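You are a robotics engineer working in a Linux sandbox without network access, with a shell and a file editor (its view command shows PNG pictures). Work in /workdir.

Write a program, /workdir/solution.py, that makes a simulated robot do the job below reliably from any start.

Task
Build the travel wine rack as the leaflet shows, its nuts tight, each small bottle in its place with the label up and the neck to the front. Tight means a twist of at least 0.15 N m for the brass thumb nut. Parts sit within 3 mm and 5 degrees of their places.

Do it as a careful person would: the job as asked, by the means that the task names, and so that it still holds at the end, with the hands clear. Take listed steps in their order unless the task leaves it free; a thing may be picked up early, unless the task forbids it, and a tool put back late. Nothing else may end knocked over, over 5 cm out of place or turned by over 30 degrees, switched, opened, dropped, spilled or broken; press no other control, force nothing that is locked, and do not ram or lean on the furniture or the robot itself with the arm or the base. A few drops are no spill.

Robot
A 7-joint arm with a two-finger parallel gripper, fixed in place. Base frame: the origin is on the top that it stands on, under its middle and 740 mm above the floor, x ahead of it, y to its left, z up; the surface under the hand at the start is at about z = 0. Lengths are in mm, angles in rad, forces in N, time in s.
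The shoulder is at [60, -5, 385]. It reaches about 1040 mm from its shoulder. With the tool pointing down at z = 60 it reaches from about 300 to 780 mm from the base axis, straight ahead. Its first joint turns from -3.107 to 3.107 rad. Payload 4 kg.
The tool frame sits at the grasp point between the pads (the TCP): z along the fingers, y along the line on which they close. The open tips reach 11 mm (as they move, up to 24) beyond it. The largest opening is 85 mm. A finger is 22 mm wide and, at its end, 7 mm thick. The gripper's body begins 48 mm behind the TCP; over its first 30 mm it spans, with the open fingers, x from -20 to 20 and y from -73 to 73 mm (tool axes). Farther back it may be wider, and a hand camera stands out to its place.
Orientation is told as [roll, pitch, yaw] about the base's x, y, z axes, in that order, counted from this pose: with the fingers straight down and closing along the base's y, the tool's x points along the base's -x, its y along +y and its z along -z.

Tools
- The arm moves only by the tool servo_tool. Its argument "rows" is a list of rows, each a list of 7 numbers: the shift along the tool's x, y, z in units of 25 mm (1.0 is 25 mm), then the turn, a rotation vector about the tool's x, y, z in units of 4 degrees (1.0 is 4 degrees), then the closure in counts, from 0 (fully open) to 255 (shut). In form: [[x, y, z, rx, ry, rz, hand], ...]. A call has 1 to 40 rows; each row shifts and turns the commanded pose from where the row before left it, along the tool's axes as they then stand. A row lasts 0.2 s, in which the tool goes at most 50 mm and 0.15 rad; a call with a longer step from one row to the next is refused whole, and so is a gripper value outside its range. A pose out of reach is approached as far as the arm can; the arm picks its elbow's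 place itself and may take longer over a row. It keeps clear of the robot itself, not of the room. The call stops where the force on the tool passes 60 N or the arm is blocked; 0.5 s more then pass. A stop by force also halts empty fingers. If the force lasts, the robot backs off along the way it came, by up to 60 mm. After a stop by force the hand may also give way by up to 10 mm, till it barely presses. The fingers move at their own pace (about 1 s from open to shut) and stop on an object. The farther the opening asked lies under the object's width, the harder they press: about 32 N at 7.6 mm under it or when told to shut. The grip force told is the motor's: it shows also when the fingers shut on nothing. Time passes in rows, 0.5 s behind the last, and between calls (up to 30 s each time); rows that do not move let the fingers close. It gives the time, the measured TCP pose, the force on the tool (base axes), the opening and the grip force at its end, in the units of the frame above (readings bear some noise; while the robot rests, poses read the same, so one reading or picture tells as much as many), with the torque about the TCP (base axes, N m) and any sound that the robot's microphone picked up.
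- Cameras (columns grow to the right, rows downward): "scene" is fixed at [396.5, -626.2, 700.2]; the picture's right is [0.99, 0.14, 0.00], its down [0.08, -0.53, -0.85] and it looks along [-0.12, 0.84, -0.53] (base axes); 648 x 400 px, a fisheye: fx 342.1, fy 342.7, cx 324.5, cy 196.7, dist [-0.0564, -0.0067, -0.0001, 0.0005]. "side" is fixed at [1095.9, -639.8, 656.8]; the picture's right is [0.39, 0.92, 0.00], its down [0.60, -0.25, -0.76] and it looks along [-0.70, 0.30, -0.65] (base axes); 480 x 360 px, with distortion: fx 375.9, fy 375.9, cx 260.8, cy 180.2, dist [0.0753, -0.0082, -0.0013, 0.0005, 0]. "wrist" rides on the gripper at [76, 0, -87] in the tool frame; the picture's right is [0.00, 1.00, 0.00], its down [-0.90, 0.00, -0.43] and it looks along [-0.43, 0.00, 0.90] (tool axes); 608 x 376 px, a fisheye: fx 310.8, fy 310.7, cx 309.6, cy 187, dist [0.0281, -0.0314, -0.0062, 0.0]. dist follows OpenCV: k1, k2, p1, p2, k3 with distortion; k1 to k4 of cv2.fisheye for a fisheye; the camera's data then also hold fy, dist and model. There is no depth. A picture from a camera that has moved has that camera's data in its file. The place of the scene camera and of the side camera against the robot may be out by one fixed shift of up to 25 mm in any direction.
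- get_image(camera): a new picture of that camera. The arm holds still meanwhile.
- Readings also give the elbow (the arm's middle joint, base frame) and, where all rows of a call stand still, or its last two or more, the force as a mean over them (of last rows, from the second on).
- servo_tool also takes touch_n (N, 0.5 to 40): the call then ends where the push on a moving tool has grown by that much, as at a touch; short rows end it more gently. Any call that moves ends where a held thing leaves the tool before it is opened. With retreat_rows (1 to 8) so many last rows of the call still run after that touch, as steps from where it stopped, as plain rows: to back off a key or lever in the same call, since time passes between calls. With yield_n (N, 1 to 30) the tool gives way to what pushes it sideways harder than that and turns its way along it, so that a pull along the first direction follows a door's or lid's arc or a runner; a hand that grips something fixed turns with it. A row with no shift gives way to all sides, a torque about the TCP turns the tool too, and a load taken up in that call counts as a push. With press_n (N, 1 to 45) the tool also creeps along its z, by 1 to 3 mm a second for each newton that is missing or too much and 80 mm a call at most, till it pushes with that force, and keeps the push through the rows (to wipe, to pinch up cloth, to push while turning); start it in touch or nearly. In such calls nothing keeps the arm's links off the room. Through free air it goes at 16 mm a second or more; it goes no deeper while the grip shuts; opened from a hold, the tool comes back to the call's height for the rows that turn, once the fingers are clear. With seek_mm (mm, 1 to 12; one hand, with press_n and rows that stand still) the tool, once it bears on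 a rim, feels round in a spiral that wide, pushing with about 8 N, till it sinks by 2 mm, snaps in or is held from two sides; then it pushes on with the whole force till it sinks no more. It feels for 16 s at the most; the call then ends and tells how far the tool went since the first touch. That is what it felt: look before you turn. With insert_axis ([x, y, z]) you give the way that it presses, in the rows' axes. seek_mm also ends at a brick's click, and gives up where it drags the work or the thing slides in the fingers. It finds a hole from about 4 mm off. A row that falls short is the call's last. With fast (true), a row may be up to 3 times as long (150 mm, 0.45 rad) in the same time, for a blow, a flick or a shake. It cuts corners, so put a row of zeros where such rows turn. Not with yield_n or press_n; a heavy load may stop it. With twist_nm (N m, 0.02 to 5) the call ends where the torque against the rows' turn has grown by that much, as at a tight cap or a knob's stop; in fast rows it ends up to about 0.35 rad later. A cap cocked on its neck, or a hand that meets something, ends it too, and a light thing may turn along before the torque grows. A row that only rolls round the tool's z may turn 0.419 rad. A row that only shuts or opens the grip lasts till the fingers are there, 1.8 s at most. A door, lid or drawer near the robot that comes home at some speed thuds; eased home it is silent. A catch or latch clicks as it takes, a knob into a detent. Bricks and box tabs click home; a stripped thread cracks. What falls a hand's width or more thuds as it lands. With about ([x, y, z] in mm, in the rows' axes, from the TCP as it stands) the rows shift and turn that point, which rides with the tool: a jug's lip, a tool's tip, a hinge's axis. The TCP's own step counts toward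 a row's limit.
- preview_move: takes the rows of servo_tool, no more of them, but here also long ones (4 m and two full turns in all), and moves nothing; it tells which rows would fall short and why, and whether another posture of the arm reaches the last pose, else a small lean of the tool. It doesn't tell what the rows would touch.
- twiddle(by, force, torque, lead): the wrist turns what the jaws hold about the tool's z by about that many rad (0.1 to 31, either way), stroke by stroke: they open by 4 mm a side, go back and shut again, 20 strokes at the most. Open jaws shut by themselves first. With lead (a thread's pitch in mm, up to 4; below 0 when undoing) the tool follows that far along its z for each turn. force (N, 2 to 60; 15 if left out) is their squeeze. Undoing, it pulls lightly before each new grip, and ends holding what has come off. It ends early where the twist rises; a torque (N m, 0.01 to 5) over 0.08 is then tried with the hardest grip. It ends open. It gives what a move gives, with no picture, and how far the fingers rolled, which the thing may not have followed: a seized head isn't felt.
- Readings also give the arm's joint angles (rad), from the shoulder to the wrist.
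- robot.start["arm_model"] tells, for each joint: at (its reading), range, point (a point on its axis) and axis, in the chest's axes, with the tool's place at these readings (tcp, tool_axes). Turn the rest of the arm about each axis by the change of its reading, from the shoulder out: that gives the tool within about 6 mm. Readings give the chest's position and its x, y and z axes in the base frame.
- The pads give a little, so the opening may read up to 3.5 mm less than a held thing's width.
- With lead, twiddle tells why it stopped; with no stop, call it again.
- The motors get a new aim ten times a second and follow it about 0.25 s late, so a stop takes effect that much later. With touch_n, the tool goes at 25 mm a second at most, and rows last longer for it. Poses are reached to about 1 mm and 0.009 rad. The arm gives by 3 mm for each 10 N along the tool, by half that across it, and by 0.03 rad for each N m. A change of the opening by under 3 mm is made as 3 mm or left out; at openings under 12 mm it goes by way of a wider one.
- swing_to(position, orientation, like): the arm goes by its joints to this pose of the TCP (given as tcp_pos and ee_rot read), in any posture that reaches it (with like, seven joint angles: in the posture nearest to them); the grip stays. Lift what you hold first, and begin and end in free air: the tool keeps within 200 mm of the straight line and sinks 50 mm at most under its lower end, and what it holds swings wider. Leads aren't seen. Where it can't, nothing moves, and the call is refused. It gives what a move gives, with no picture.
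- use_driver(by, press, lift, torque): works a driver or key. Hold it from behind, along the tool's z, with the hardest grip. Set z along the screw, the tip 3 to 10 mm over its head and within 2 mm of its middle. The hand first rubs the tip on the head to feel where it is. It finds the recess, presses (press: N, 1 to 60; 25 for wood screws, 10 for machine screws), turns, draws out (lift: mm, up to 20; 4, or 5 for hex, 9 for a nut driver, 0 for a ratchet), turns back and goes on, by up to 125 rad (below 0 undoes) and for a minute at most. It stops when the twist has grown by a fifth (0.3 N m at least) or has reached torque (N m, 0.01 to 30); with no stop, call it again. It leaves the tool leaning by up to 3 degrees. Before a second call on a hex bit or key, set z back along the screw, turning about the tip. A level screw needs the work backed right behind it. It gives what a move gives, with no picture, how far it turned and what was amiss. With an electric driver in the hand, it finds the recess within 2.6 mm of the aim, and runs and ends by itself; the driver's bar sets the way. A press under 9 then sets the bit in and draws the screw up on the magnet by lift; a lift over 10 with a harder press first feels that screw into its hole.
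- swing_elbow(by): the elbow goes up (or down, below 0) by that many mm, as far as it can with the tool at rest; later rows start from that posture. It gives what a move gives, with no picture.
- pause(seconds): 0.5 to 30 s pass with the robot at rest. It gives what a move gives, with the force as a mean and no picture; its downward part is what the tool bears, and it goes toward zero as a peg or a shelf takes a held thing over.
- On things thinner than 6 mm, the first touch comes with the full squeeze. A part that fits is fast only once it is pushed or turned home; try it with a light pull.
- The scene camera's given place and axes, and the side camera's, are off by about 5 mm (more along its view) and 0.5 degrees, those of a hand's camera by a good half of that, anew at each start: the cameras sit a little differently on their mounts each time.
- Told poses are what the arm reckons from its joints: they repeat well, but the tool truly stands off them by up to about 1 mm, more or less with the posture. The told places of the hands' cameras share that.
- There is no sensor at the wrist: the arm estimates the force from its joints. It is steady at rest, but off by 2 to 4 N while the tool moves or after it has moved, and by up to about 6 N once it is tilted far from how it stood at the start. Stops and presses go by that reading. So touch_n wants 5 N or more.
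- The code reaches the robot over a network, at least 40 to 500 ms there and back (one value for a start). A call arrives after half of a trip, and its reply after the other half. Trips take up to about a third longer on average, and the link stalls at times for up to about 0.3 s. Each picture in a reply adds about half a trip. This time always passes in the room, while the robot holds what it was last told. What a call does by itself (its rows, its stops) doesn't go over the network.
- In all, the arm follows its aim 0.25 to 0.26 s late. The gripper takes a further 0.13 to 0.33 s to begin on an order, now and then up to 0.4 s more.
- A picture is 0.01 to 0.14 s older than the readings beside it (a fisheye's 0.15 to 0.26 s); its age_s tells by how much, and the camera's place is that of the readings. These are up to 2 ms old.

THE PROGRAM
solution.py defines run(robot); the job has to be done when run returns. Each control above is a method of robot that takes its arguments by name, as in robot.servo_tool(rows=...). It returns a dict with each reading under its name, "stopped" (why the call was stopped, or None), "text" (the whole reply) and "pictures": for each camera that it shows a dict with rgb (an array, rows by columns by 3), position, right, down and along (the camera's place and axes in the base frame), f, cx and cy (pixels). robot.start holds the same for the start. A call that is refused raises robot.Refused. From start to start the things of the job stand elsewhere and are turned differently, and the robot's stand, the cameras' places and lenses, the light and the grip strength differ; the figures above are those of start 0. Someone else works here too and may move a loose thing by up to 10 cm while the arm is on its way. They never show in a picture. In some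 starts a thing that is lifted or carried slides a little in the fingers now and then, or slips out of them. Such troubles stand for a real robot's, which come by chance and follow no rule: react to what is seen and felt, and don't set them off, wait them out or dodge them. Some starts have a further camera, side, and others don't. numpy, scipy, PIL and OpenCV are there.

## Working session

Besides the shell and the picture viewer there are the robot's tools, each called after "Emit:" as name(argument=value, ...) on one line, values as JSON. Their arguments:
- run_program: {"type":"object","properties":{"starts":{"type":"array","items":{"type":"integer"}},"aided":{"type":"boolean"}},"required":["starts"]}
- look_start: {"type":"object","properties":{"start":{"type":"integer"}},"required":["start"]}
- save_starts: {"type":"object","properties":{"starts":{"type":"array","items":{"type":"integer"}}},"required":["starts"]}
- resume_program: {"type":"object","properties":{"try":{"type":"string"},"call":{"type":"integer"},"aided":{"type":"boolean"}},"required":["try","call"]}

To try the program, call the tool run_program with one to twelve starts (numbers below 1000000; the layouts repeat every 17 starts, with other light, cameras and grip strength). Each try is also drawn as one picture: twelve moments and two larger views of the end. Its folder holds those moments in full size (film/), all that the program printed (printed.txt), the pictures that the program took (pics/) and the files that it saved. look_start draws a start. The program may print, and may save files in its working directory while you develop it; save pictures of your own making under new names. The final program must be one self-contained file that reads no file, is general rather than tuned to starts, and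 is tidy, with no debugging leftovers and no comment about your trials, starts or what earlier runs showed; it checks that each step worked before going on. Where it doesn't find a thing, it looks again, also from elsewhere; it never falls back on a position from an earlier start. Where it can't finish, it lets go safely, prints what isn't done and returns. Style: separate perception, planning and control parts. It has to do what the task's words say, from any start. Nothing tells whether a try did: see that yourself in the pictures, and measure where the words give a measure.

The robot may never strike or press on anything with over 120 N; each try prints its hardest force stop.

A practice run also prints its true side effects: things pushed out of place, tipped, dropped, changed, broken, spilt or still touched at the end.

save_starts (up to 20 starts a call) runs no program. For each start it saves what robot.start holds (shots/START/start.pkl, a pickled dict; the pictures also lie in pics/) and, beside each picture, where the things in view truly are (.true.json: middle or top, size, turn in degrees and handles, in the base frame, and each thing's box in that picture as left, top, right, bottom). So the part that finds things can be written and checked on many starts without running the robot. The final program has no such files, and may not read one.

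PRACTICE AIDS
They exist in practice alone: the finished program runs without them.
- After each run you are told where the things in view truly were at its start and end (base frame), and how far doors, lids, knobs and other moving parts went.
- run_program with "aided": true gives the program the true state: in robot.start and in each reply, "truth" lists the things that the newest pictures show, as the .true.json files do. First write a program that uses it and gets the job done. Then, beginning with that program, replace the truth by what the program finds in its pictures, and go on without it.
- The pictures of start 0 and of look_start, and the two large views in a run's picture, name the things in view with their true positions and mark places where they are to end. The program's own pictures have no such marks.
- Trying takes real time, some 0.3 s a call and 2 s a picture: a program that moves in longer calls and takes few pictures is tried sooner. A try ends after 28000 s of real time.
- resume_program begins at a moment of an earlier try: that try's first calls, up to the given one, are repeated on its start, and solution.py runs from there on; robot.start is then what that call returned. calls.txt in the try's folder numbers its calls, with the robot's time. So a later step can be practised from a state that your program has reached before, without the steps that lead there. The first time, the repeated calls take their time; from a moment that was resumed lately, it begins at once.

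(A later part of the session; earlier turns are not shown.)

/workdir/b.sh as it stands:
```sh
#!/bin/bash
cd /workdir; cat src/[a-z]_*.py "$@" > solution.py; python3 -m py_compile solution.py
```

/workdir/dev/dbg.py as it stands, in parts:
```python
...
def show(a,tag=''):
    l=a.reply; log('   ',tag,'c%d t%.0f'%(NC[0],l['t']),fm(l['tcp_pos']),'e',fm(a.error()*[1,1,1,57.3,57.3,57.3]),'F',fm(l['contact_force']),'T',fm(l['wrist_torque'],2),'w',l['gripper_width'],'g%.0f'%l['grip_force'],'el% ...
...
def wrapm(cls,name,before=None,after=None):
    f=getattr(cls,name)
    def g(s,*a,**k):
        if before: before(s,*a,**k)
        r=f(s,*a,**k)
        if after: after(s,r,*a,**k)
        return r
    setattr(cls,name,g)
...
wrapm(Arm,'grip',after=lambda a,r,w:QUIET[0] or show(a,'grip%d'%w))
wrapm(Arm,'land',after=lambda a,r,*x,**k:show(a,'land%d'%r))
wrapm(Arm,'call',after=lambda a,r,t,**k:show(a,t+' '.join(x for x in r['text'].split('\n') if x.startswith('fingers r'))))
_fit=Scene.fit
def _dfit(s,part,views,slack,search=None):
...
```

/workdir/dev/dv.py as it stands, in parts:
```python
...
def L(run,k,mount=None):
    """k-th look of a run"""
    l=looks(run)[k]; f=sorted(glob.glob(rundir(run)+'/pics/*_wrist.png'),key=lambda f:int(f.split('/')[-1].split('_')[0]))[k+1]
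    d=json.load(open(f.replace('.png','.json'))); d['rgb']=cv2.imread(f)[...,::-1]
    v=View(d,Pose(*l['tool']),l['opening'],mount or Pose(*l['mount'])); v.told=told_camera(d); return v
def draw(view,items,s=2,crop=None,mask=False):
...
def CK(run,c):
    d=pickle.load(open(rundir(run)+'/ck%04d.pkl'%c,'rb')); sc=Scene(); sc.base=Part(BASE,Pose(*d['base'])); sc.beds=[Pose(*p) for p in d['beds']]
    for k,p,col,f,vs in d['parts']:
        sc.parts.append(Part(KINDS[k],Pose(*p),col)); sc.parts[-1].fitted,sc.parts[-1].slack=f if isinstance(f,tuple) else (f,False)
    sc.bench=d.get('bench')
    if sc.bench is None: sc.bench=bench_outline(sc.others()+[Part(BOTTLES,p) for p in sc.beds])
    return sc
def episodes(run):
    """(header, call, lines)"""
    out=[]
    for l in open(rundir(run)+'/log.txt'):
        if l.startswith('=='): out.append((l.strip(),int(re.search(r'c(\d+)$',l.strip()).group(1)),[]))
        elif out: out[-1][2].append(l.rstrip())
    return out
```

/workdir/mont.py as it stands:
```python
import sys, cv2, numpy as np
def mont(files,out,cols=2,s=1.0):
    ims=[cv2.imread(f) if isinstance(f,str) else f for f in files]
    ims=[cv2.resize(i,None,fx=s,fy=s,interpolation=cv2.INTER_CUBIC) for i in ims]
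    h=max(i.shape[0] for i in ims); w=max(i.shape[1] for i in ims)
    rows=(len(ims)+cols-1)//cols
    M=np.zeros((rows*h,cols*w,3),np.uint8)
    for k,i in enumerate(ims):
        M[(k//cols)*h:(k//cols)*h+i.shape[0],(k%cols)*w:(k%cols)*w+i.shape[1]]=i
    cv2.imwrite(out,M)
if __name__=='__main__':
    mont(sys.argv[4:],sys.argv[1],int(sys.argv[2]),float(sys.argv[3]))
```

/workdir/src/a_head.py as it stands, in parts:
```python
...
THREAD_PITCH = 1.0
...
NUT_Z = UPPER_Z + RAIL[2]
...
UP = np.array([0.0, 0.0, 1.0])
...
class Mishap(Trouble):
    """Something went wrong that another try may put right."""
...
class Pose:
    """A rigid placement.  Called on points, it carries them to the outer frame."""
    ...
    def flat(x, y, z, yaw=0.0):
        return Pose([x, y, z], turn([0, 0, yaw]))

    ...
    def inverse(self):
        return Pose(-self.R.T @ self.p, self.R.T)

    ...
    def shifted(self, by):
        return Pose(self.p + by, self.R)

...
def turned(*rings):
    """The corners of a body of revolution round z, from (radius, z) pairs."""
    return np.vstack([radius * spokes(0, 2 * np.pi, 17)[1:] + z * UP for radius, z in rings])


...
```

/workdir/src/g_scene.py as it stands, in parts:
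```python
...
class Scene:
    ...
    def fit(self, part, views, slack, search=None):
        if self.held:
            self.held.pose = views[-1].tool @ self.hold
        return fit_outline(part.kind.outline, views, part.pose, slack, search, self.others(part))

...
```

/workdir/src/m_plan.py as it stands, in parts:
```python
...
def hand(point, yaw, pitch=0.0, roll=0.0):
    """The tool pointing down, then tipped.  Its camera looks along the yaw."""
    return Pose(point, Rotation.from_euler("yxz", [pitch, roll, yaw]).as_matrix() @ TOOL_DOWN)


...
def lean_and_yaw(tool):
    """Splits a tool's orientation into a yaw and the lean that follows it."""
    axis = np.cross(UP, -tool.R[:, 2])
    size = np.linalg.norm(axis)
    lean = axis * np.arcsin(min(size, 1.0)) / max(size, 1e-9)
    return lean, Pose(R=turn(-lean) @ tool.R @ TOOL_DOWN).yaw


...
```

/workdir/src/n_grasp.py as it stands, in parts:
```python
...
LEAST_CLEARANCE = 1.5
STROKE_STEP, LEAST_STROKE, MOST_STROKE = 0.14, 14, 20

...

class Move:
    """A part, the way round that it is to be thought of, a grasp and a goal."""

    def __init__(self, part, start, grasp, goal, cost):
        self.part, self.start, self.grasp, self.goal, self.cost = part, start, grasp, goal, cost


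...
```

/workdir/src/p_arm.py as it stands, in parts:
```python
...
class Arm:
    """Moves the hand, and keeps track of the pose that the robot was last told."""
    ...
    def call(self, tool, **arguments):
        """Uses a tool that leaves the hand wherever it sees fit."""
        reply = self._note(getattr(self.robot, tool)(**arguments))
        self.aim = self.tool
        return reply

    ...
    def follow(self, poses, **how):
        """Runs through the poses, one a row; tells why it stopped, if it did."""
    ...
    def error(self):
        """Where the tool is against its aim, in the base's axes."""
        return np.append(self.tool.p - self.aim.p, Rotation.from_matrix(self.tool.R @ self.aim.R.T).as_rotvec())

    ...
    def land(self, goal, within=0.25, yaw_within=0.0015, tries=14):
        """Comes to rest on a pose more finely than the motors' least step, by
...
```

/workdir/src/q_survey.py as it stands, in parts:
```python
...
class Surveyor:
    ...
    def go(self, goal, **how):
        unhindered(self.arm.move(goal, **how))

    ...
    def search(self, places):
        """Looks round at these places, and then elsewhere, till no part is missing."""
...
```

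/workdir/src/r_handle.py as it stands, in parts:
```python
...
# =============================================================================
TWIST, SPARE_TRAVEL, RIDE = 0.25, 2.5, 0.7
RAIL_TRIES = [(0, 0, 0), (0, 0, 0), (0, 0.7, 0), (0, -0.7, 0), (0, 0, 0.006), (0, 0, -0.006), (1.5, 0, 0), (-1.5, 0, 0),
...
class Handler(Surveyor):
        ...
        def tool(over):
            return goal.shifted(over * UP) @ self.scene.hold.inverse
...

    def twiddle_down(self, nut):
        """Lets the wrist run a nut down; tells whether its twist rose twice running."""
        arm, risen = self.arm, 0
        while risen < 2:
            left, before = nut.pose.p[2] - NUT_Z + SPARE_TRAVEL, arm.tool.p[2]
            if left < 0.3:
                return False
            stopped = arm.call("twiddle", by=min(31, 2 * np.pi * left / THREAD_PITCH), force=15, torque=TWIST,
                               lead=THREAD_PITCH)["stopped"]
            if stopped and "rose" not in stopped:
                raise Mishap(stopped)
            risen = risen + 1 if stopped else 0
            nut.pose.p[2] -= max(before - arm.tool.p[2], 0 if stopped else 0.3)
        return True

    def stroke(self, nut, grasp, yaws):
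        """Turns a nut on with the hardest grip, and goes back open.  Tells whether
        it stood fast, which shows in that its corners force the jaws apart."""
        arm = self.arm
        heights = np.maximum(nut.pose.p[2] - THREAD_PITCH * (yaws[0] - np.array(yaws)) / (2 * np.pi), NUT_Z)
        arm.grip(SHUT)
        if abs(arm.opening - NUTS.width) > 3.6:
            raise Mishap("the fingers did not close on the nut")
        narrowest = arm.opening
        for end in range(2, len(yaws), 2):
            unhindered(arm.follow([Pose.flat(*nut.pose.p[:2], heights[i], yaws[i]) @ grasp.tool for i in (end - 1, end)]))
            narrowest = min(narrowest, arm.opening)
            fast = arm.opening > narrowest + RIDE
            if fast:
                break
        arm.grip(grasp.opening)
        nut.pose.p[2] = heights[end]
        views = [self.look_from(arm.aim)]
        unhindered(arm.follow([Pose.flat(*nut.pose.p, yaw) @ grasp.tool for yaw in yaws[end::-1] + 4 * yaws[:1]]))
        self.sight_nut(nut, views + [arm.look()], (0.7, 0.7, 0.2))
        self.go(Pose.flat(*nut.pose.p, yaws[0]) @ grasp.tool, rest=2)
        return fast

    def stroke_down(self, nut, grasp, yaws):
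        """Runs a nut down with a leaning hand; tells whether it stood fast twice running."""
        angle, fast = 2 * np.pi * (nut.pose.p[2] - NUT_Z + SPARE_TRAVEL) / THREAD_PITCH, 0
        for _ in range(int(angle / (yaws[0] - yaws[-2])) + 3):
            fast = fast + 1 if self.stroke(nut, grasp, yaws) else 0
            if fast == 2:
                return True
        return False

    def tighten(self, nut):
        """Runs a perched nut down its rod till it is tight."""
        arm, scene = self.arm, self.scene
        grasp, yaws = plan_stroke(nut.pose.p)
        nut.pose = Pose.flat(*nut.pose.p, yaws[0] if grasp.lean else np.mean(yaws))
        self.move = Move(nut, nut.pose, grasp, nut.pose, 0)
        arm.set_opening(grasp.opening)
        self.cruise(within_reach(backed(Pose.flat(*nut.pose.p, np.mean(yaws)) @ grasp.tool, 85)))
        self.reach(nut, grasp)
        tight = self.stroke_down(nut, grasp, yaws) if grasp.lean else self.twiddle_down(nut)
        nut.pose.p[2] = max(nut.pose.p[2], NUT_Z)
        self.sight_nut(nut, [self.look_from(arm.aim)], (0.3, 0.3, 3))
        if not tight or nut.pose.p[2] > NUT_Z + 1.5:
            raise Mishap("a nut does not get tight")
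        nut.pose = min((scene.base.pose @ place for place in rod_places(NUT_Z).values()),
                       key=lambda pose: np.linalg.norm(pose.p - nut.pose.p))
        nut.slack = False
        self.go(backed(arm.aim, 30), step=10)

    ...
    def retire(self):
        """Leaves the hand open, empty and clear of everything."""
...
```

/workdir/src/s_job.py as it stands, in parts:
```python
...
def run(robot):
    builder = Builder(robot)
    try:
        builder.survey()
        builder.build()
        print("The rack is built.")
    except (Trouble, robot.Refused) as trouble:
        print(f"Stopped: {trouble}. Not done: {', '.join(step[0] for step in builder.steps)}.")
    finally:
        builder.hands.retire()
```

```bash
cd /workdir && sed -n '/TIGHTEN/,$p' runs/018_start124/log.txt | grep -E 'TIGHTEN|twiddle|!!|stub|  z 13[2-7]|INSPECT|nut \[' | grep -v HELD | sed -e 's/ e \[[^]]*\]//; s/ F \[[^]]*\]//; s/ el.*J \[[^]]*\] [-0-9.]*//; s/-0\.0\b/0/g; s/\b0\.0\b/0/g; s/the twist at the wrist//' | cut -c1-130 | head -70
```

```text
== TIGHTEN [333.3 -195.9 132.9] lean 0.00 20 c562
  L122  nut [0.3 0.1 0 0 0 0] q0.95 dome1.0 flank0.7 foot1.0
  L123  nut [0.3 0.1 0 0 0 0] q0.95 dome1.0 flank0.6 foot1.0
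  L124  nut [0.5 0.2 0.2 0 0 0] q0.90 dome0.9 flank0.9 foot1.0
    twiddlefingers rolled: 16.581 c572 t1233 [333.2 -195.8 157.3] T [-0.06 0.08 0.07] w 33.1 g0 
    twiddlefingers rolled: 15.708 c573 t1305 [333.2 -195.6 153.8] T [0.09 -0.09 0.06] w 32.0 g0 
    twiddlefingers rolled: 5.323 c574 t1352 [333.4 -195.7 152.1] T [-0.03 -0.14 0.07] w 32.0 g0  rose to the torque asked for
  L125  nut [-0.8 -0.5 -0.2 0 0 0] q0.84 dome0.8 flank0.7 foot1.0
!! MISHAP c576 a nut does not get tight
== INSPECT c578
  L129  nut [-0.5 -0.1 0.2 0 0 0] q0.90 dome0.9 flank0.8 foot1.0
== TIGHTEN [332.6 -195.8 127.7] lean 0.00 20 c589
  L130  nut [-0.5 -0.3 0 0 0 0] q0.97 dome1.0 flank1.0 foot0.9
  L131  nut [0.2 0.1 0 0 0 0] q0.99 dome1.0 flank0.9 foot1.0
  L132  nut [0.1 0.2 0 0 0 0] q0.90 dome1.0 flank0.7 foot0.9
    twiddlefingers rolled: 0.75 c605 t1426 [333.2 -196.0 154.0] T [0.06 -0.06 0.01] w 32.0 g0  rose to the torque asked for
    twiddlefingers rolled: 3.159 c606 t1455 [333.1 -195.6 154.5] T [0.08 -0.11 -0.08] w 32.0 g0  rose to the torque asked for
  L133  nut [0 0 0 0 0 0] q0.87 dome0.8 flank0.8 foot1.0
== TAKE nut [668.6 -352.3 5.0 0 0 -150.0] to [-118.0 40.0 128.0 0 0 180.0] pitch,roll [0 0] c609
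  L134  nut [-0.2 0 0 0 0 0] q1.00 dome1.0 flank1.0 foot1.0
  L135  nut [0.1 0.1 0 0 0 0] q1.00 dome1.0 flank1.0 foot1.0
  L136  nut [0.2 0.1 -0.1 0 0 0] q0.87 dome1.0 flank0.5 foot1.0
  stub [-0.5 -0.1 0]
      z 133.5
== TIGHTEN [370.7 -125.5 132.8] lean 0.00 20 c638
  L139  nut [0.2 -0.3 0 0 0 0] q0.91 dome1.0 flank1.0 foot0.8
  L140  nut [0.6 0.1 0 0 0 0] q0.99 dome1.0 flank0.9 foot1.0
  L141  nut [0.2 0 0.2 0 0 0] q0.92 dome0.9 flank0.9 foot0.9
    twiddlefingers rolled: 16.406 c648 t1592 [371.0 -125.0 157.4] T [0.13 -0.21 0.07] w 32.8 g0 
    twiddlefingers rolled: 15.708 c649 t1664 [370.3 -124.3 155.1] T [-0.08 -0.19 -0.12] w 32.0 g0 
    twiddlefingers rolled: 5.864 c650 t1704 [370.5 -124.9 154.2] T [0.09 0.46 0.19] w 32.0 g0  rose to the torque asked for
    twiddlefingers rolled: 1.239 c651 t1728 [370.8 -124.8 154.6] T [-0.08 0.23 -0.04] w 32.0 g0  rose to the torque asked for
  L142  nut [-0.5 -0.5 -0.8 0 0 0] q0.78 dome0.8 flank0.6 foot1.0
== TAKE nut [240.3 -316.6 5.0 0 0 -165.0] to [118.0 -40.0 128.0 0 0 180.0] pitch,roll [0 0] c654
  L143  nut [0.1 0 0 0 0 0] q1.00 dome1.0 flank1.0 foot1.0
  L144  nut [0.3 0.4 0 0 0 0] q0.93 dome1.0 flank0.8 foot0.9
  L145  nut [0.3 0.2 -0.2 0 0 0] q0.83 dome1.0 flank0.3 foot1.0
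  stub [-0.3 0 0]
      z 133.6
== TIGHTEN [541.5 -306.8 132.8] lean 0.00 20 c687
  L148  nut [0.7 0.5 0 0 0 0] q0.93 dome1.0 flank0.4 foot1.0
  L149  nut [0 0.4 0 0 0 0] q0.97 dome1.0 flank0.9 foot1.0
  L150  nut [0.6 0 0 0 0 0] q0.94 dome1.0 flank0.7 foot1.0
    twiddlefingers rolled: 15.882 c699 t1877 [541.0 -307.2 158.0] T [-0.15 -0.09 -0.16] w 32.8 g0 
    twiddlefingers rolled: 15.708 c700 t1950 [541.2 -307.1 156.2] T [-0.34 -0.01 -0.07] w 32.0 g0 
    twiddlefingers rolled: 5.864 c701 t1997 [541.3 -307.4 154.7] T [-0.03 0.11 0.15] w 32.0 g0  rose to the torque asked for
    twiddlefingers rolled: 0 c702 t2009 [541.4 -307.3 154.5] T [-0.08 0.25 -0.07] w 32.0 g0  rose to the torque asked for
  L151  nut [-1.0 -0.4 -0.2 0 0 0] q0.87 dome1.0 flank0.7 foot0.8
== TAKE nut [240.1 -366.7 5.0 0 0 -165.0] to [118.0 40.0 128.0 0 0 180.0] pitch,roll [0 0] c705
  L152  nut [0.4 -0.1 0 0 0 0] q0.98 dome1.0 flank1.0 foot1.0
  L153  nut [0.5 0.1 0 0 0 0] q0.98 dome1.0 flank0.9 foot1.0
  L154  nut [0 0.5 -0.1 0 0 0] q0.79 dome1.0 flank0.1 foot1.0
  stub [-0.4 0 0]
      z 134.0
== TIGHTEN [578.8 -236.5 133.4] lean 0.00 20 c734
  L157  nut [0 -0.3 0 0 0 0] q0.85 dome0.9 flank0.5 foot1.0
  L158  nut [0.1 0.6 0 0 0 0] q0.88 dome0.8 flank0.8 foot1.0
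  L159  nut [0.2 -0.3 0 0 0 0] q0.83 dome0.8 flank0.6 foot1.0
    twiddlefingers rolled: 15.882 c748 t2156 [578.9 -236.7 158.4] T [0.01 -0.02 -0.11] w 32.0 g0 
    twiddlefingers rolled: 15.708 c749 t2228 [578.4 -235.8 157.1] T [-0.03 0.11 -0.12] w 32.0 g0 
    twiddlefingers rolled: 5.864 c750 t2269 [579.0 -236.2 155.4] T [-0.02 -0.03 -0.19] w 32.0 g0  rose to the torque asked for
    twiddlefingers rolled: 0.035 c751 t2281 [579.0 -236.3 155.4] T [-0.19 -0.06 -0.06] w 32.0 g0  rose to the torque asked for
  L160  nut [-0.5 -0.5 -1.4 0 0 0] q0.84 dome1.0 flank0.6 foot0.8
== INSPECT c754
  L164  nut [-0.2 -0.1 0.6 0 0 0] q0.89 dome1.0 flank0.7 foot0.8
  L164  nut [-0.1 0.2 0.7 0 0 0] q0.91 dome1.0 flank0.9 foot0.8
  L164  nut [0 0.3 0.9 0 0 0] q0.89 dome0.9 flank0.8 foot0.9
  L164  nut [-0.1 0.3 0.6 0 0 0] q0.92 dome0.8 flank0.9 foot1.0
== INSPECT c843
```

```bash
cd /workdir && sed -n '/TIGHTEN/,$p' runs/018_start129/log.txt | grep -E 'TIGHTEN|twiddle|!!|stub|  z 13[2-7]|INSPECT|stroke' | sed -e 's/ e \[[^]]*\]//; s/ F \[[^]]*\]//; s/ el.*J \[[^]]*\] [-0-9.]*//; s/-0\.0\b/0/g; s/\b0\.0\b/0/g; s/the twist at the wrist//; s,/-\?[0-9.]*,,g' | cut -c1-130 | head -80
```

```text
== TIGHTEN [210.8 -154.6 133.8] lean 0.14 17 c447
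   stroke c471 t848 z134.0 False 22.0 22.0 22.0 22.0 22.0 22.0 22.0 22.0 22.0
   stroke c486 t869 z133.5 False 21.6 21.6 20.9 20.9 20.9 20.9 20.9 20.9 20.9
   stroke c501 t888 z133.2 False 21.2 21.2 21.2 21.2 21.2 21.2 20.9 20.9 20.9
   stroke c516 t908 z132.8 False 21.2 21.2 21.2 20.9 20.9 20.9 20.9 20.9 20.9
   stroke c531 t928 z132.4 False 21.2 21.2 21.2 21.2 21.2 21.2 21.2 20.9 20.9
   stroke c546 t947 z132.3 False 21.2 21.2 20.9 20.9 20.9 20.9 20.9 20.9 20.9
   stroke c561 t966 z131.8 False 21.2 21.2 21.2 21.2 21.2 21.2 21.2 21.2 20.9
   stroke c576 t986 z131.4 False 21.2 21.2 21.2 20.9 20.9 20.9 20.9 20.9 20.9
   stroke c591 t1005 z130.9 False 21.2 21.2 21.2 21.2 21.2 21.2 21.2 21.2 21.2
   stroke c606 t1024 z130.8 False 21.2 21.2 20.9 20.9 20.9 20.9 20.9 20.9 20.9
   stroke c621 t1044 z130.0 False 21.6 21.6 21.2 21.2 21.2 21.2 21.2 21.2 21.2
   stroke c636 t1064 z129.9 False 21.6 21.6 21.6 20.9 20.9 20.9 20.9 20.9 20.9
   stroke c651 t1083 z129.9 False 21.2 21.2 21.2 20.9 20.9 20.9 20.9 20.9 20.9
   stroke c666 t1102 z129.5 False 20.5 20.5 20.5 20.5 20.5 20.5 20.5 20.5 20.5
   stroke c681 t1122 z129.4 False 20.5 20.2 19.4 19.4 19.1 19.1 19.1 19.1 19.1
   stroke c696 t1142 z128.9 False 20.2 20.2 20.2 19.4 19.4 19.1 19.1 19.1 19.1
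   stroke c711 t1161 z128.6 False 20.2 20.2 20.2 19.4 18.7 18.7 18.7 18.7 18.7
   stroke c726 t1181 z128.4 False 20.2 19.4 19.4 19.1 18.7 18.7 18.7 18.7 18.7
   stroke c741 t1201 z128.2 False 19.4 19.4 19.1 18.7 18.7 18.4 18.4 18.7 18.7
!! MISHAP c748 stopped in row 2: the held thing left the tool; the commanded pose is now the measured one
== INSPECT c750
== TIGHTEN [209.2 -159.7 128.4] lean 0.14 17 c760
   stroke c780 t1262 z128.1 True 20.9 20.9 21.2 22.0
   stroke c790 t1274 z128.0 True 22.0 21.2 21.2 22.0
  stub [-0.2 -0.5 0]
      z 134.1
== TIGHTEN [266.5 -102.0 133.8] lean 0.07 18 c821
   stroke c846 t1359 z133.8 False 20.9 20.9 20.9 20.9 20.9 20.9 20.9 20.9 20.9
   stroke c861 t1380 z133.7 False 21.2 20.9 20.9 20.9 20.9 20.9 20.9 20.9 20.9
   stroke c876 t1399 z133.2 False 21.2 21.2 21.2 21.2 21.2 21.2 21.2 21.2 21.2
   stroke c891 t1418 z132.7 False 21.6 21.6 21.6 21.6 21.6 21.6 21.6 21.6 21.6
   stroke c906 t1436 z132.6 False 22.0 22.0 22.0 22.0 22.0 22.0 22.0 22.0 21.6
   stroke c921 t1456 z132.3 False 22.0 22.0 22.0 22.0 22.0 22.0 22.0 22.0 22.0
   stroke c936 t1476 z131.8 False 21.6 21.6 21.6 20.9 20.9 20.9 20.9 20.9 20.9
   stroke c951 t1495 z131.4 False 21.2 21.2 20.9 20.9 20.9 20.9 20.9 20.9 20.9
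   stroke c966 t1515 z131.0 False 21.2 21.2 20.9 20.9 20.9 20.9 20.9 20.9 20.9
   stroke c981 t1534 z130.6 False 21.2 21.2 21.2 21.2 21.2 21.2 21.2 21.2 21.2
   stroke c996 t1554 z130.3 False 21.2 21.2 20.9 20.9 20.9 20.9 20.9 20.9 20.9
   stroke c1011 t1573 z130.0 False 21.2 21.2 21.2 21.2 21.2 21.2 21.2 21.2 21.2
   stroke c1026 t1593 z129.6 False 21.2 21.2 20.9 20.9 20.9 20.9 20.9 20.9 20.9
   stroke c1041 t1612 z129.3 False 21.2 21.2 21.2 21.2 21.2 21.2 21.2 21.2 21.2
   stroke c1056 t1632 z128.9 False 21.2 21.2 20.9 20.9 20.9 20.9 20.9 20.9 20.9
   stroke c1071 t1651 z128.5 False 20.9 20.9 20.5 20.2 20.2 19.4 19.4 19.4 19.4
   stroke c1086 t1670 z128.2 False 20.2 19.4 19.4 19.4 19.4 19.1 19.1 18.7 18.7
   stroke c1101 t1691 z128.0 False 21.2 20.5 19.4 19.1 18.7 18.4 18.4 18.4 18.4
   stroke c1116 t1710 z128.0 False 20.9 20.2 19.1 19.1 18.7 18.4 18.4 18.4 18.4
   stroke c1131 t1730 z128.1 False 20.5 19.4 19.1 18.7 18.7 18.4 18.4 18.4 18.4
   stroke c1146 t1750 z128.1 False 20.5 19.4 19.1 19.1 18.7 18.4 18.4 18.4 18.4
   stroke c1161 t1770 z128.0 False 20.2 19.4 19.1 18.7 18.7 18.4 18.0 18.0 13.3
   stroke c1176 t1790 z128.1 False 20.2 19.4 19.1 18.7 18.7 18.4 18.0 17.3 14.4
   stroke c1191 t1810 z128.0 False 20.2 19.4 19.1 18.7 18.7 18.4 18.0 17.6 13.0
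   stroke c1206 t1830 z128.1 False 20.2 19.4 19.1 18.7 18.7 18.4 18.0 18.0 18.4
   stroke c1221 t1850 z128.1 False 20.5 19.4 19.1 18.7 18.7 18.4 18.0 17.6 15.5
!! MISHAP c1223 a nut does not get tight
== INSPECT c1225
== TIGHTEN [273.5 -94.9 126.9] lean 0.07 19 c1234
!! MISHAP c1241 the fingers met something beside the nut
== INSPECT c1243
== TIGHTEN [269.7 -98.9 126.7] lean 0.07 18 c1252
   stroke c1272 t1940 z128.0 True 21.2 21.2 22.0
   stroke c1281 t1951 z127.7 True 21.2 21.2 22.0
  stub [0 -0.1 0]
      z 133.8
== TIGHTEN [373.5 -324.6 133.0] lean 0.00 20 c1314
    twiddlefingers rolled: 16.232 c1325 t2083 [373.7 -325.1 158.4] T [0.33 0.02 0.05] w 33.1 g0 
    twiddlefingers rolled: 15.708 c1326 t2155 [374.0 -325.4 156.8] T [0.34 0.15 0.03] w 32.8 g0 
    twiddlefingers rolled: 5.864 c1327 t2194 [374.3 -324.9 156.8] T [0.40 -0.14 -0.06] w 32.0 g0  rose to the torque asked for
    twiddlefingers rolled: 1.815 c1328 t2219 [373.8 -324.4 157.9] T [-0.05 0.24 0.00] w 32.0 g0  rose to the torque asked for
!! MISHAP c1337 the nut is not where it was
  stub [0.7 0.1 0]
      z 134.1
== TIGHTEN [431.2 -269.6 133.3] lean 0.00 20 c1372
    twiddlefingers rolled: 16.232 c1383 t2371 [432.1 -270.6 159.5] T [0.25 0.01 0.08] w 32.0 g0 
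    twiddlefingers rolled: 15.708 c1384 t2444 [432.3 -270.1 159.9] T [-0.10 0.01 0.06] w 32.0 g0 
    twiddlefingers rolled: 5.847 c1385 t2483 [432.6 -270.0 159.7] T [0.00 -0.16 -0.01] w 32.0 g0  rose to the torque asked for
    twiddlefingers rolled: 0.768 c1386 t2497 [432.5 -270.4 159.9] T [0.13 -0.15 0.00] w 32.4 g0  rose to the torque asked for
== INSPECT c1389
== INSPECT c1487
```

```bash
cd /workdir && cat > dev/s18.py <<'E'
exec(open('/workdir/dev/dv.py').read())
run=(18,129); E=[e for e in episodes(run) if 'TIGHTEN' in e[0]]
h,c,ls=E[2]; print(h)
ks=[int(re.search(r'L(\d+)',l).group(1)) for l in ls if re.match(r'\s+L\d+',l)]
print(ks)
sc=CK(run,c); nut=[p for p in sc.parts if p.slack and p.fitted][0]
for k in ks[3:26:2]:
    vs=[L(run,k-1),L(run,k)]
    f=sc.fit(nut,vs,[3,3,3,0,0,0],[3,3,2,0,0,0]); nut.pose=f.pose
    print(k,f.pose.p,'q%.2f'%f.quality,'in tool end',vs[0].tool.inverse(f.pose.p),'start',vs[1].tool.inverse(f.pose.p),vs[1].tool.p)
ims=[draw(L(run,k),[(nut_edges,nut.pose)],s=3,crop=420) for k in (ks[3]-1,ks[3],ks[17]-1,ks[17],ks[24]-1,ks[24])]
cv2.imwrite('v/m.png',np.vstack([np.hstack(ims[0::2]),np.hstack(ims[1::2])]))
print('\n'.join(l for l in ls[:60] if re.match(r'\s+L\d+',l))[:1500])
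E
OMP_NUM_THREADS=1 python3 dev/s18.py
```

```text
== TIGHTEN [266.5 -102.0 133.8] lean 0.07 18 c821
[163, 164, 165, 167, 169, 171, 173, 175, 177, 179, 181, 183, 185, 187, 189, 191, 193, 195, 197, 199, 201, 203, 205, 207, 209, 211, 213, 215, 217, 218]
167 [ 266.31 -102.17  133.97] q0.91 in tool end [ 0.15 -0.07 26.89] start [ 1.07  0.02 27.23] [ 267.  -101.6  161.2]
171 [ 266.48 -102.08  133.16] q0.79 in tool end [-0.22  0.89 28.84] start [ 0.04 -1.54 28.91] [ 269.  -101.8  162. ]
175 [ 266.22 -101.96  132.44] q0.88 in tool end [ 0.05  1.07 28.73] start [-0.18 -2.08 29.05] [ 269.3 -101.9  161.4]
179 [ 266.33 -102.22  131.69] q0.80 in tool end [-0.85  0.07 29.33] start [-0.95 -2.71 29.85] [ 270.4 -102.1  161.4]
183 [ 266.67 -102.05  131.07] q0.80 in tool end [-0.97  0.   30.06] start [-0.68 -2.62 30.17] [ 270.6 -102.1  161.1]
187 [ 266.72 -102.08  130.23] q0.81 in tool end [-1.73 -0.06 30.85] start [-0.91 -3.14 31.02] [ 271.2 -102.2  161.1]
191 [ 266.89 -102.04  129.53] q0.76 in tool end [-1.51 -0.03 31.64] start [-1.27 -4.47 31.83] [ 272.5 -102.8  161.2]
195 [ 266.84 -101.82  128.66] q0.74 in tool end [-1.31 -0.01 32.13] start [-1.43 -4.96 32.73] [ 273.  -102.9  161.2]
199 [ 267.07 -101.64  128.4 ] q0.83 in tool end [-4.4  -0.16 37.37] start [-1.5  -5.42 32.9 ] [ 273.6 -102.9  161.1]
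203 [ 267.07 -101.64  128.46] q0.81 in tool end [-4.7  -0.03 37.86] start [-1.43 -5.42 33.73] [ 273.6 -102.9  162. ]
207 [ 267.39 -101.32  128.38] q0.91 in tool end [-5.77 -0.07 37.88] start [-1.4  -6.09 33.81] [ 274.4 -103.1  162. ]
211 [268.99 -99.67 128.38] q0.87 in tool end [-17.66   2.67  41.97] start [-1.1  -5.64 33.81] [ 275.5 -101.5  162. ]
  L163  nut [0.0 -0.4 0.0 0.0 -0.0 0.0] q0.76 dome0.8 flank0.5 foot0.9
  L164  nut [0.3 0.2 0.1 0.0 0.0 -0.0] q0.90 dome0.9 flank0.6 foot1.0
  L165  nut [0.1 0.2 0.0 0.0 -0.0 -0.0] q0.79 dome0.8 flank0.5 foot1.0
  L167  nut [-0.2 -0.0 0.3 0.0 -0.0 0.0] q0.91 dome0.9 flank0.8 foot1.0
  L169  nut [-0.4 0.1 0.3 -0.0 -0.0 -0.0] q0.90 dome0.9 flank0.7 foot1.0
  L171  nut [0.2 0.0 -0.1 -0.0 -0.0 -0.0] q0.80 dome0.8 flank0.4 foot1.0
  L173  nut [0.1 -0.2 -0.2 0.0 0.0 0.0] q0.85 dome0.7 flank0.9 foot1.0
  L175  nut [-0.0 0.0 0.2 0.0 -0.0 -0.0] q0.87 dome0.8 flank0.7 foot1.0
  L177  nut [-0.2 0.2 0.0 0.0 -0.0 -0.0] q0.84 dome0.8 flank0.6 foot1.0
  L179  nut [0.3 0.0 -0.1 -0.0 -0.0 -0.0] q0.82 dome0.8 flank0.6 foot1.0
  L181  nut [-0.3 -0.2 -0.1 0.0 -0.0 -0.0] q0.84 dome0.8 flank0.7 foot1.0
  L183  nut [-0.0 0.3 0.0 0.0 -0.0 -0.0] q0.82 dome0.8 flank0.5 foot1.0
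  L185  nut [-0.2 -0.2 -0.1 0.0 -0.0 0.0] q0.81 dome0.9 flank0.4 foot1.0
  L187  nut [0.2 0.2 -0.0 0.0 -0.0 0.0] q0.83 dome0.8 flank0.6 foot1.0
  L189  nut [-0.2 -0.0 0.1 0.0 -0.0 0.0] q0.83 dome0.7 flank0.8 foot1.0
  L191  nut [0.1 0.1 -0.1 -0.0 0.0 -0.0] q0.75 dome0.5 flank0.9 foot0.9
  L193  nut [0.0 0.1 0.0 -0.0 -0.0 -0.0] q0.82 dome0.7 flank0.8 foot1.0
  L195  nut [-0.3 -0.1 -0.1 -0.0 -0.0 0.0] q0.83 dome0.7 flank0.8 foot0.9
  L197  nut [0.1 -0.2 0.0 0.0 -0.0 0.0] q0.86 dome0.8 flank0.7 foot1.0
  L199  nut [-0.3 -0.1 0.1 0.0 -0.0 0.0] q0.83 dome0.8 flank0.6 foot1.0
  L201  nut [0.2 0.0 -0.0 0.0 -0.0 -0.0] q0.83 dome0.7 flan
```

View /workdir/v/m.png

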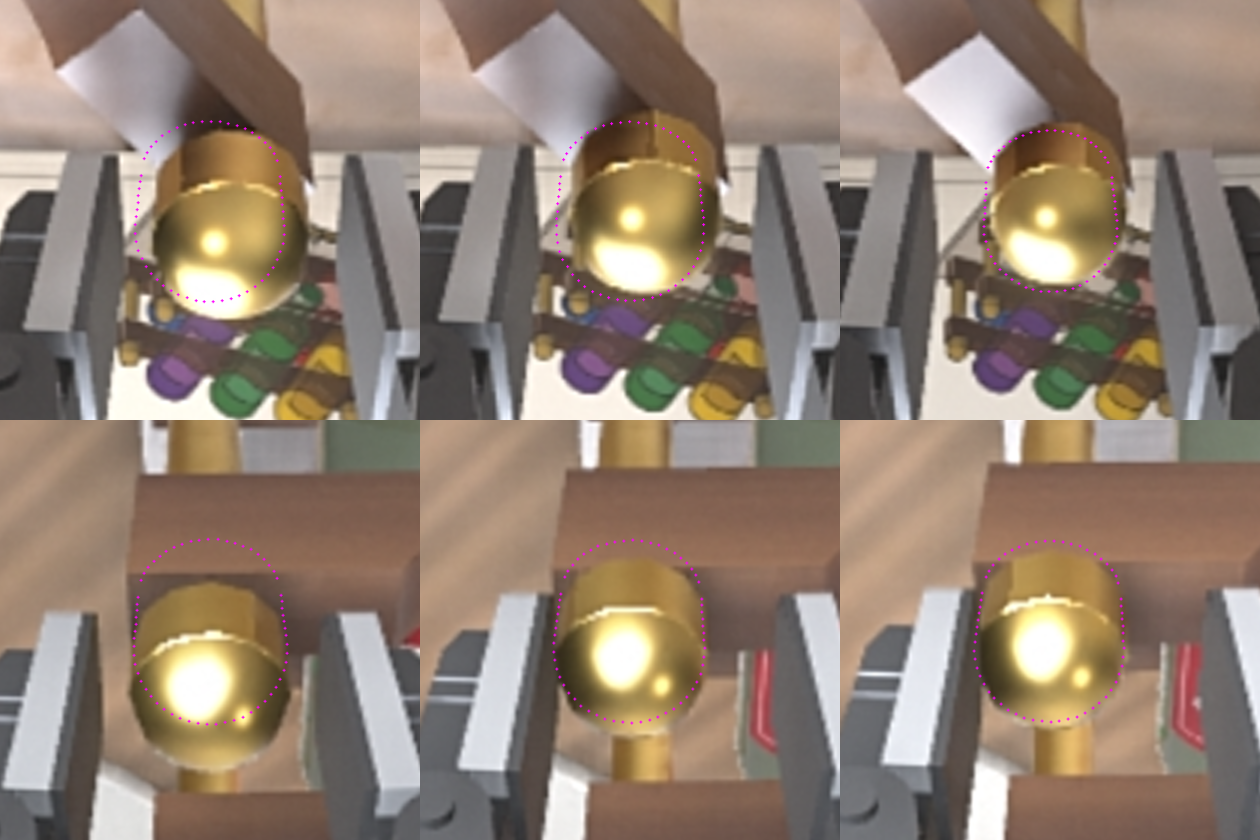

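```bash
cd /workdir && cat > dev/ed.py <<'E'
def sub(f,a,b,n=1):
    s=open('/workdir/src/'+f).read(); assert a in s,(f,a); open('/workdir/src/'+f,'w').write(s.replace(a,b,n))
def between(f,a,b,new):
    s=open('/workdir/src/'+f).read(); i=s.index(a); j=s.index(b,i) if b else len(s); open('/workdir/src/'+f,'w').write(s[:i]+new+s[j:])
E
python3 - <<'E'
exec(open('/workdir/dev/ed.py').read())
between('r_handle.py','    def twiddle_down','    def stroke(','''    def twiddle_down(self, nut, grasp):
        """Lets the wrist run a nut down; tells whether its twist rose twice running."""
        arm, risen, left = self.arm, 0, turning_left(nut)
        while left > 0.5:
            reply = arm.call("twiddle", by=min(31, left), force=60 if risen else 15, torque=TWIST, lead=THREAD_PITCH)
            if reply["stopped"] and "rose" not in reply["stopped"]:
                raise Mishap(reply["stopped"])
            risen = risen + 1 if reply["stopped"] else 0
            left -= max(reply["fingers rolled"], 0.5)
            nut.pose.p[2] = max(NUT_Z, nut.pose.p[2] - THREAD_PITCH * reply["fingers rolled"] / (2 * np.pi))
            arm.land(hand(nut.pose(grasp.tool.p), lean_and_yaw(arm.tool)[1]), 0.5, 0.02, 4)
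            if risen == 2:
                return True
        return False

''')
sub('r_handle.py','self.twiddle_down(nut)','self.twiddle_down(nut, grasp)')
sub('r_handle.py','self.go(Pose.flat(*nut.pose.p, yaws[0]) @ grasp.tool, rest=2)','arm.land(Pose.flat(*nut.pose.p, yaws[0]) @ grasp.tool, 0.5, 0.02, 4)')
sub('r_handle.py','''        angle, fast = 2 * np.pi * (nut.pose.p[2] - NUT_Z + SPARE_TRAVEL) / THREAD_PITCH, 0
        for _ in range(int(angle / (yaws[0] - yaws[-2])) + 3):''','''        fast = 0
        for _ in range(int(turning_left(nut) / (yaws[0] - yaws[-2])) + 2):''')
sub('r_handle.py','TWIST, SPARE_TRAVEL, RIDE = 0.25, 2.5, 0.7','TWIST, RIDE = 0.25, 0.7')
sub('n_grasp.py','class Move:','''def turning_left(nut):
    """The most that a nut may need to be turned."""
    return 2 * np.pi * (max(nut.pose.p[2] - NUT_Z, 0) / THREAD_PITCH + SPARE_TURNS)


class Move:''')
sub('n_grasp.py','STROKE_STEP, LEAST_STROKE, MOST_STROKE = 0.14, 14, 20','STROKE_STEP, LEAST_STROKE, MOST_STROKE, SPARE_TURNS = 0.14, 14, 20, 3')
sub('s_job.py','''        builder.hands.retire()''','''        with suppress(robot.Refused):
            builder.hands.retire()''')
s=open('dev/dbg.py').read()
s=s.replace("wrapm(Arm,'land',after=lambda a,r,*x,**k:show(a,'land%d'%r))","wrapm(Arm,'land',after=lambda a,r,*x,**k:show(a,'land%d'%r))")
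s=s.replace("t+' '.join(x for x in r['text'].split('\\n') if x.startswith('fingers r'))","t+' %s'%r.get('fingers rolled','')")
open('dev/dbg.py','w').write(s)
E
./b.sh dev/dbg.py; echo 018_start129/ck1314.pkl; grep -n "rolled" runs/017_start38/printed.txt | head -2; grep -o "fingers rolled[^,]*" -r dev/*.py | head -3; echo 018_start129/ck0821.pkl > dev/resume; ls runs/018_start129/ck0821.pkl
```

```text
018_start129/ck1314.pkl
dev/dbg.py:fingers rolled'
runs/018_start129/ck0821.pkl
```

```bash
cd /workdir && : > dev/resume && cat > dev/e17.py <<'E'
def run(robot):
    a=Arm(robot); r=a.call('twiddle',by=.5,force=15,torque=.25,lead=1.0); print({k:v for k,v in r.items() if k not in('pictures','truth','text')})
    for d in (0.04,0.2,0.4):
        p=a.tool.p
        for i in range(10): a.follow([a.aim.shifted(-d*UP)]*2)
        print(d,a.tool.p-p,a.error()[:3]); print(a.reply['text'][-300:]) if d==.04 else 0
E
./b.sh dev/e17.py
```

```text
(no output)
```

Emit:
run_program(starts=[0], aided=true)

```text
start 0: the program ran to its end; ended at 33 s after 31 calls; force stops 0; side effects: none; picture: runs/019_start0/film.png
truly, at the start (base frame, mm): marble rack base middle [358.0, -259.0, 68.0], turned -151.0 degrees; small green-labelled bottle middle [-63.0, -290.0, 30.0], turned -179.0 degrees; small red-labelled bottle middle [11.0, -285.0, 30.0], turned 1.0 degrees; small blue-labelled bottle middle [85.0, -288.0, 30.0], turned -179.0 degrees; walnut rail middle [41.0, -424.0, 20.0], turned 1.0 degrees; brass spacer middle [151.0, -216.0, 31.0], turned 1.0 degrees; walnut rail middle [41.0, -478.0, 20.0], turned 1.0 degrees; brass spacer middle [151.0, -266.0, 31.0], turned 1.0 degrees; small white-labelled bottle middle [783.0, -270.0, 30.0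], turned 0.0 degrees; small purple-labelled bottle middle [709.0, -274.0, 30.0], turned 180.0 degrees; small yellow-labelled bottle middle [635.0, -270.0, 30.0], turned 0.0 degrees; walnut rail middle [681.0, -409.0, 20.0], turned 0.0 degrees; brass spacer middle [569.0, -202.0, 31.0], turned 0.0 degrees; walnut rail middle [681.0, -463.0, 20.0], turned 0.0 degrees; brass spacer middle [569.0, -252.0, 31.0], turned 0.0 degrees; brass thumb nut middle [152.0, -316.0, 16.0], turned 1.0 degrees
truly, at the end (base frame, mm): marble rack base middle [358.0, -259.0, 68.0], turned -151.0 degrees; small green-labelled bottle middle [-63.0, -290.0, 30.0], turned -179.0 degrees; small red-labelled bottle middle [11.0, -285.0, 30.0], turned 1.0 degrees; small blue-labelled bottle middle [85.0, -288.0, 30.0], turned -179.0 degrees; walnut rail middle [41.0, -424.0, 20.0], turned 1.0 degrees; brass spacer middle [151.0, -216.0, 31.0], turned 1.0 degrees; walnut rail middle [41.0, -478.0, 20.0], turned 1.0 degrees; brass spacer middle [151.0, -266.0, 31.0], turned 1.0 degrees; small white-labelled bottle middle [783.0, -270.0, 30.0], turned 0.0 degrees; small purple-labelled bottle middle [709.0, -274.0, 30.0], turned 180.0 degrees; small yellow-labelled bottle middle [635.0, -270.0, 30.0], turned 0.0 degrees; walnut rail middle [681.0, -409.0, 20.0], turned 0.0 degrees; brass spacer middle [569.0, -202.0, 31.0], turned 0.0 degrees; walnut rail middle [681.0, -463.0, 20.0], turned 0.0 degrees; brass spacer middle [569.0, -252.0, 31.0], turned 0.0 degrees; brass thumb nut middle [152.0, -316.0, 16.0], turned 1.0 degrees
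{'stopped': 'the jaws are shut, and hold nothing', 't': 3.0, 'tcp_pos': [517.2, -167.6, 334.7], 'ee_rot': [-0.002, -0.002, 0.0], 'contact_force': [-0.1, -0.3, -0.3], 'mean force': [-0.12, -0.28, -0.22], 'wrist_torque': [0.0, -0.07, -0.02], 'gripper_width': 0.0, 'grip_force': 22.9, 'joint angles': [0.089, 0.538, 0.716, 1.484, -0.361, 1.253, -2.473], 'elbow': [278.9, 13.0, 744.1], 'chest position': [-0.0, -0.0, 384.9], 'chest axes': [[1.0, 0.0, 0.0], [0.0, 1.0, 0.0], [0.0, 0.0, 1.0]], 'fingers rolled': 0.0, 'strokes': 0}
0.04 [ 0.  -0.1  0. ] [ 0.  -0.1  0.4]
.09, -0.03]
gripper_width: 85.3
grip_force: 0.2
joint angles: [0.089, 0.538, 0.716, 1.484, -0.361, 1.253, -2.473]
elbow: [278.9, 13.0, 744.1]
joints allow a turn about the tool's z of: [1.222, -6.283]
chest position: [-0.0, -0.0, 384.9]
chest axes: [[1.0, 0.0, 0.0], [0.0, 1.0, 0.0], [0.0, 0.0, 1.0]]
0.2 [-0.2  0.2 -2. ] [-0.2  0.1  0.4]
0.4 [ 0.3 -0.3 -4.4] [ 1.00000000e-01 -2.00000000e-01 -1.13686838e-13]
```

```bash
cd /workdir && ./b.sh dev/dbg.py
```

```text
(no output)
```

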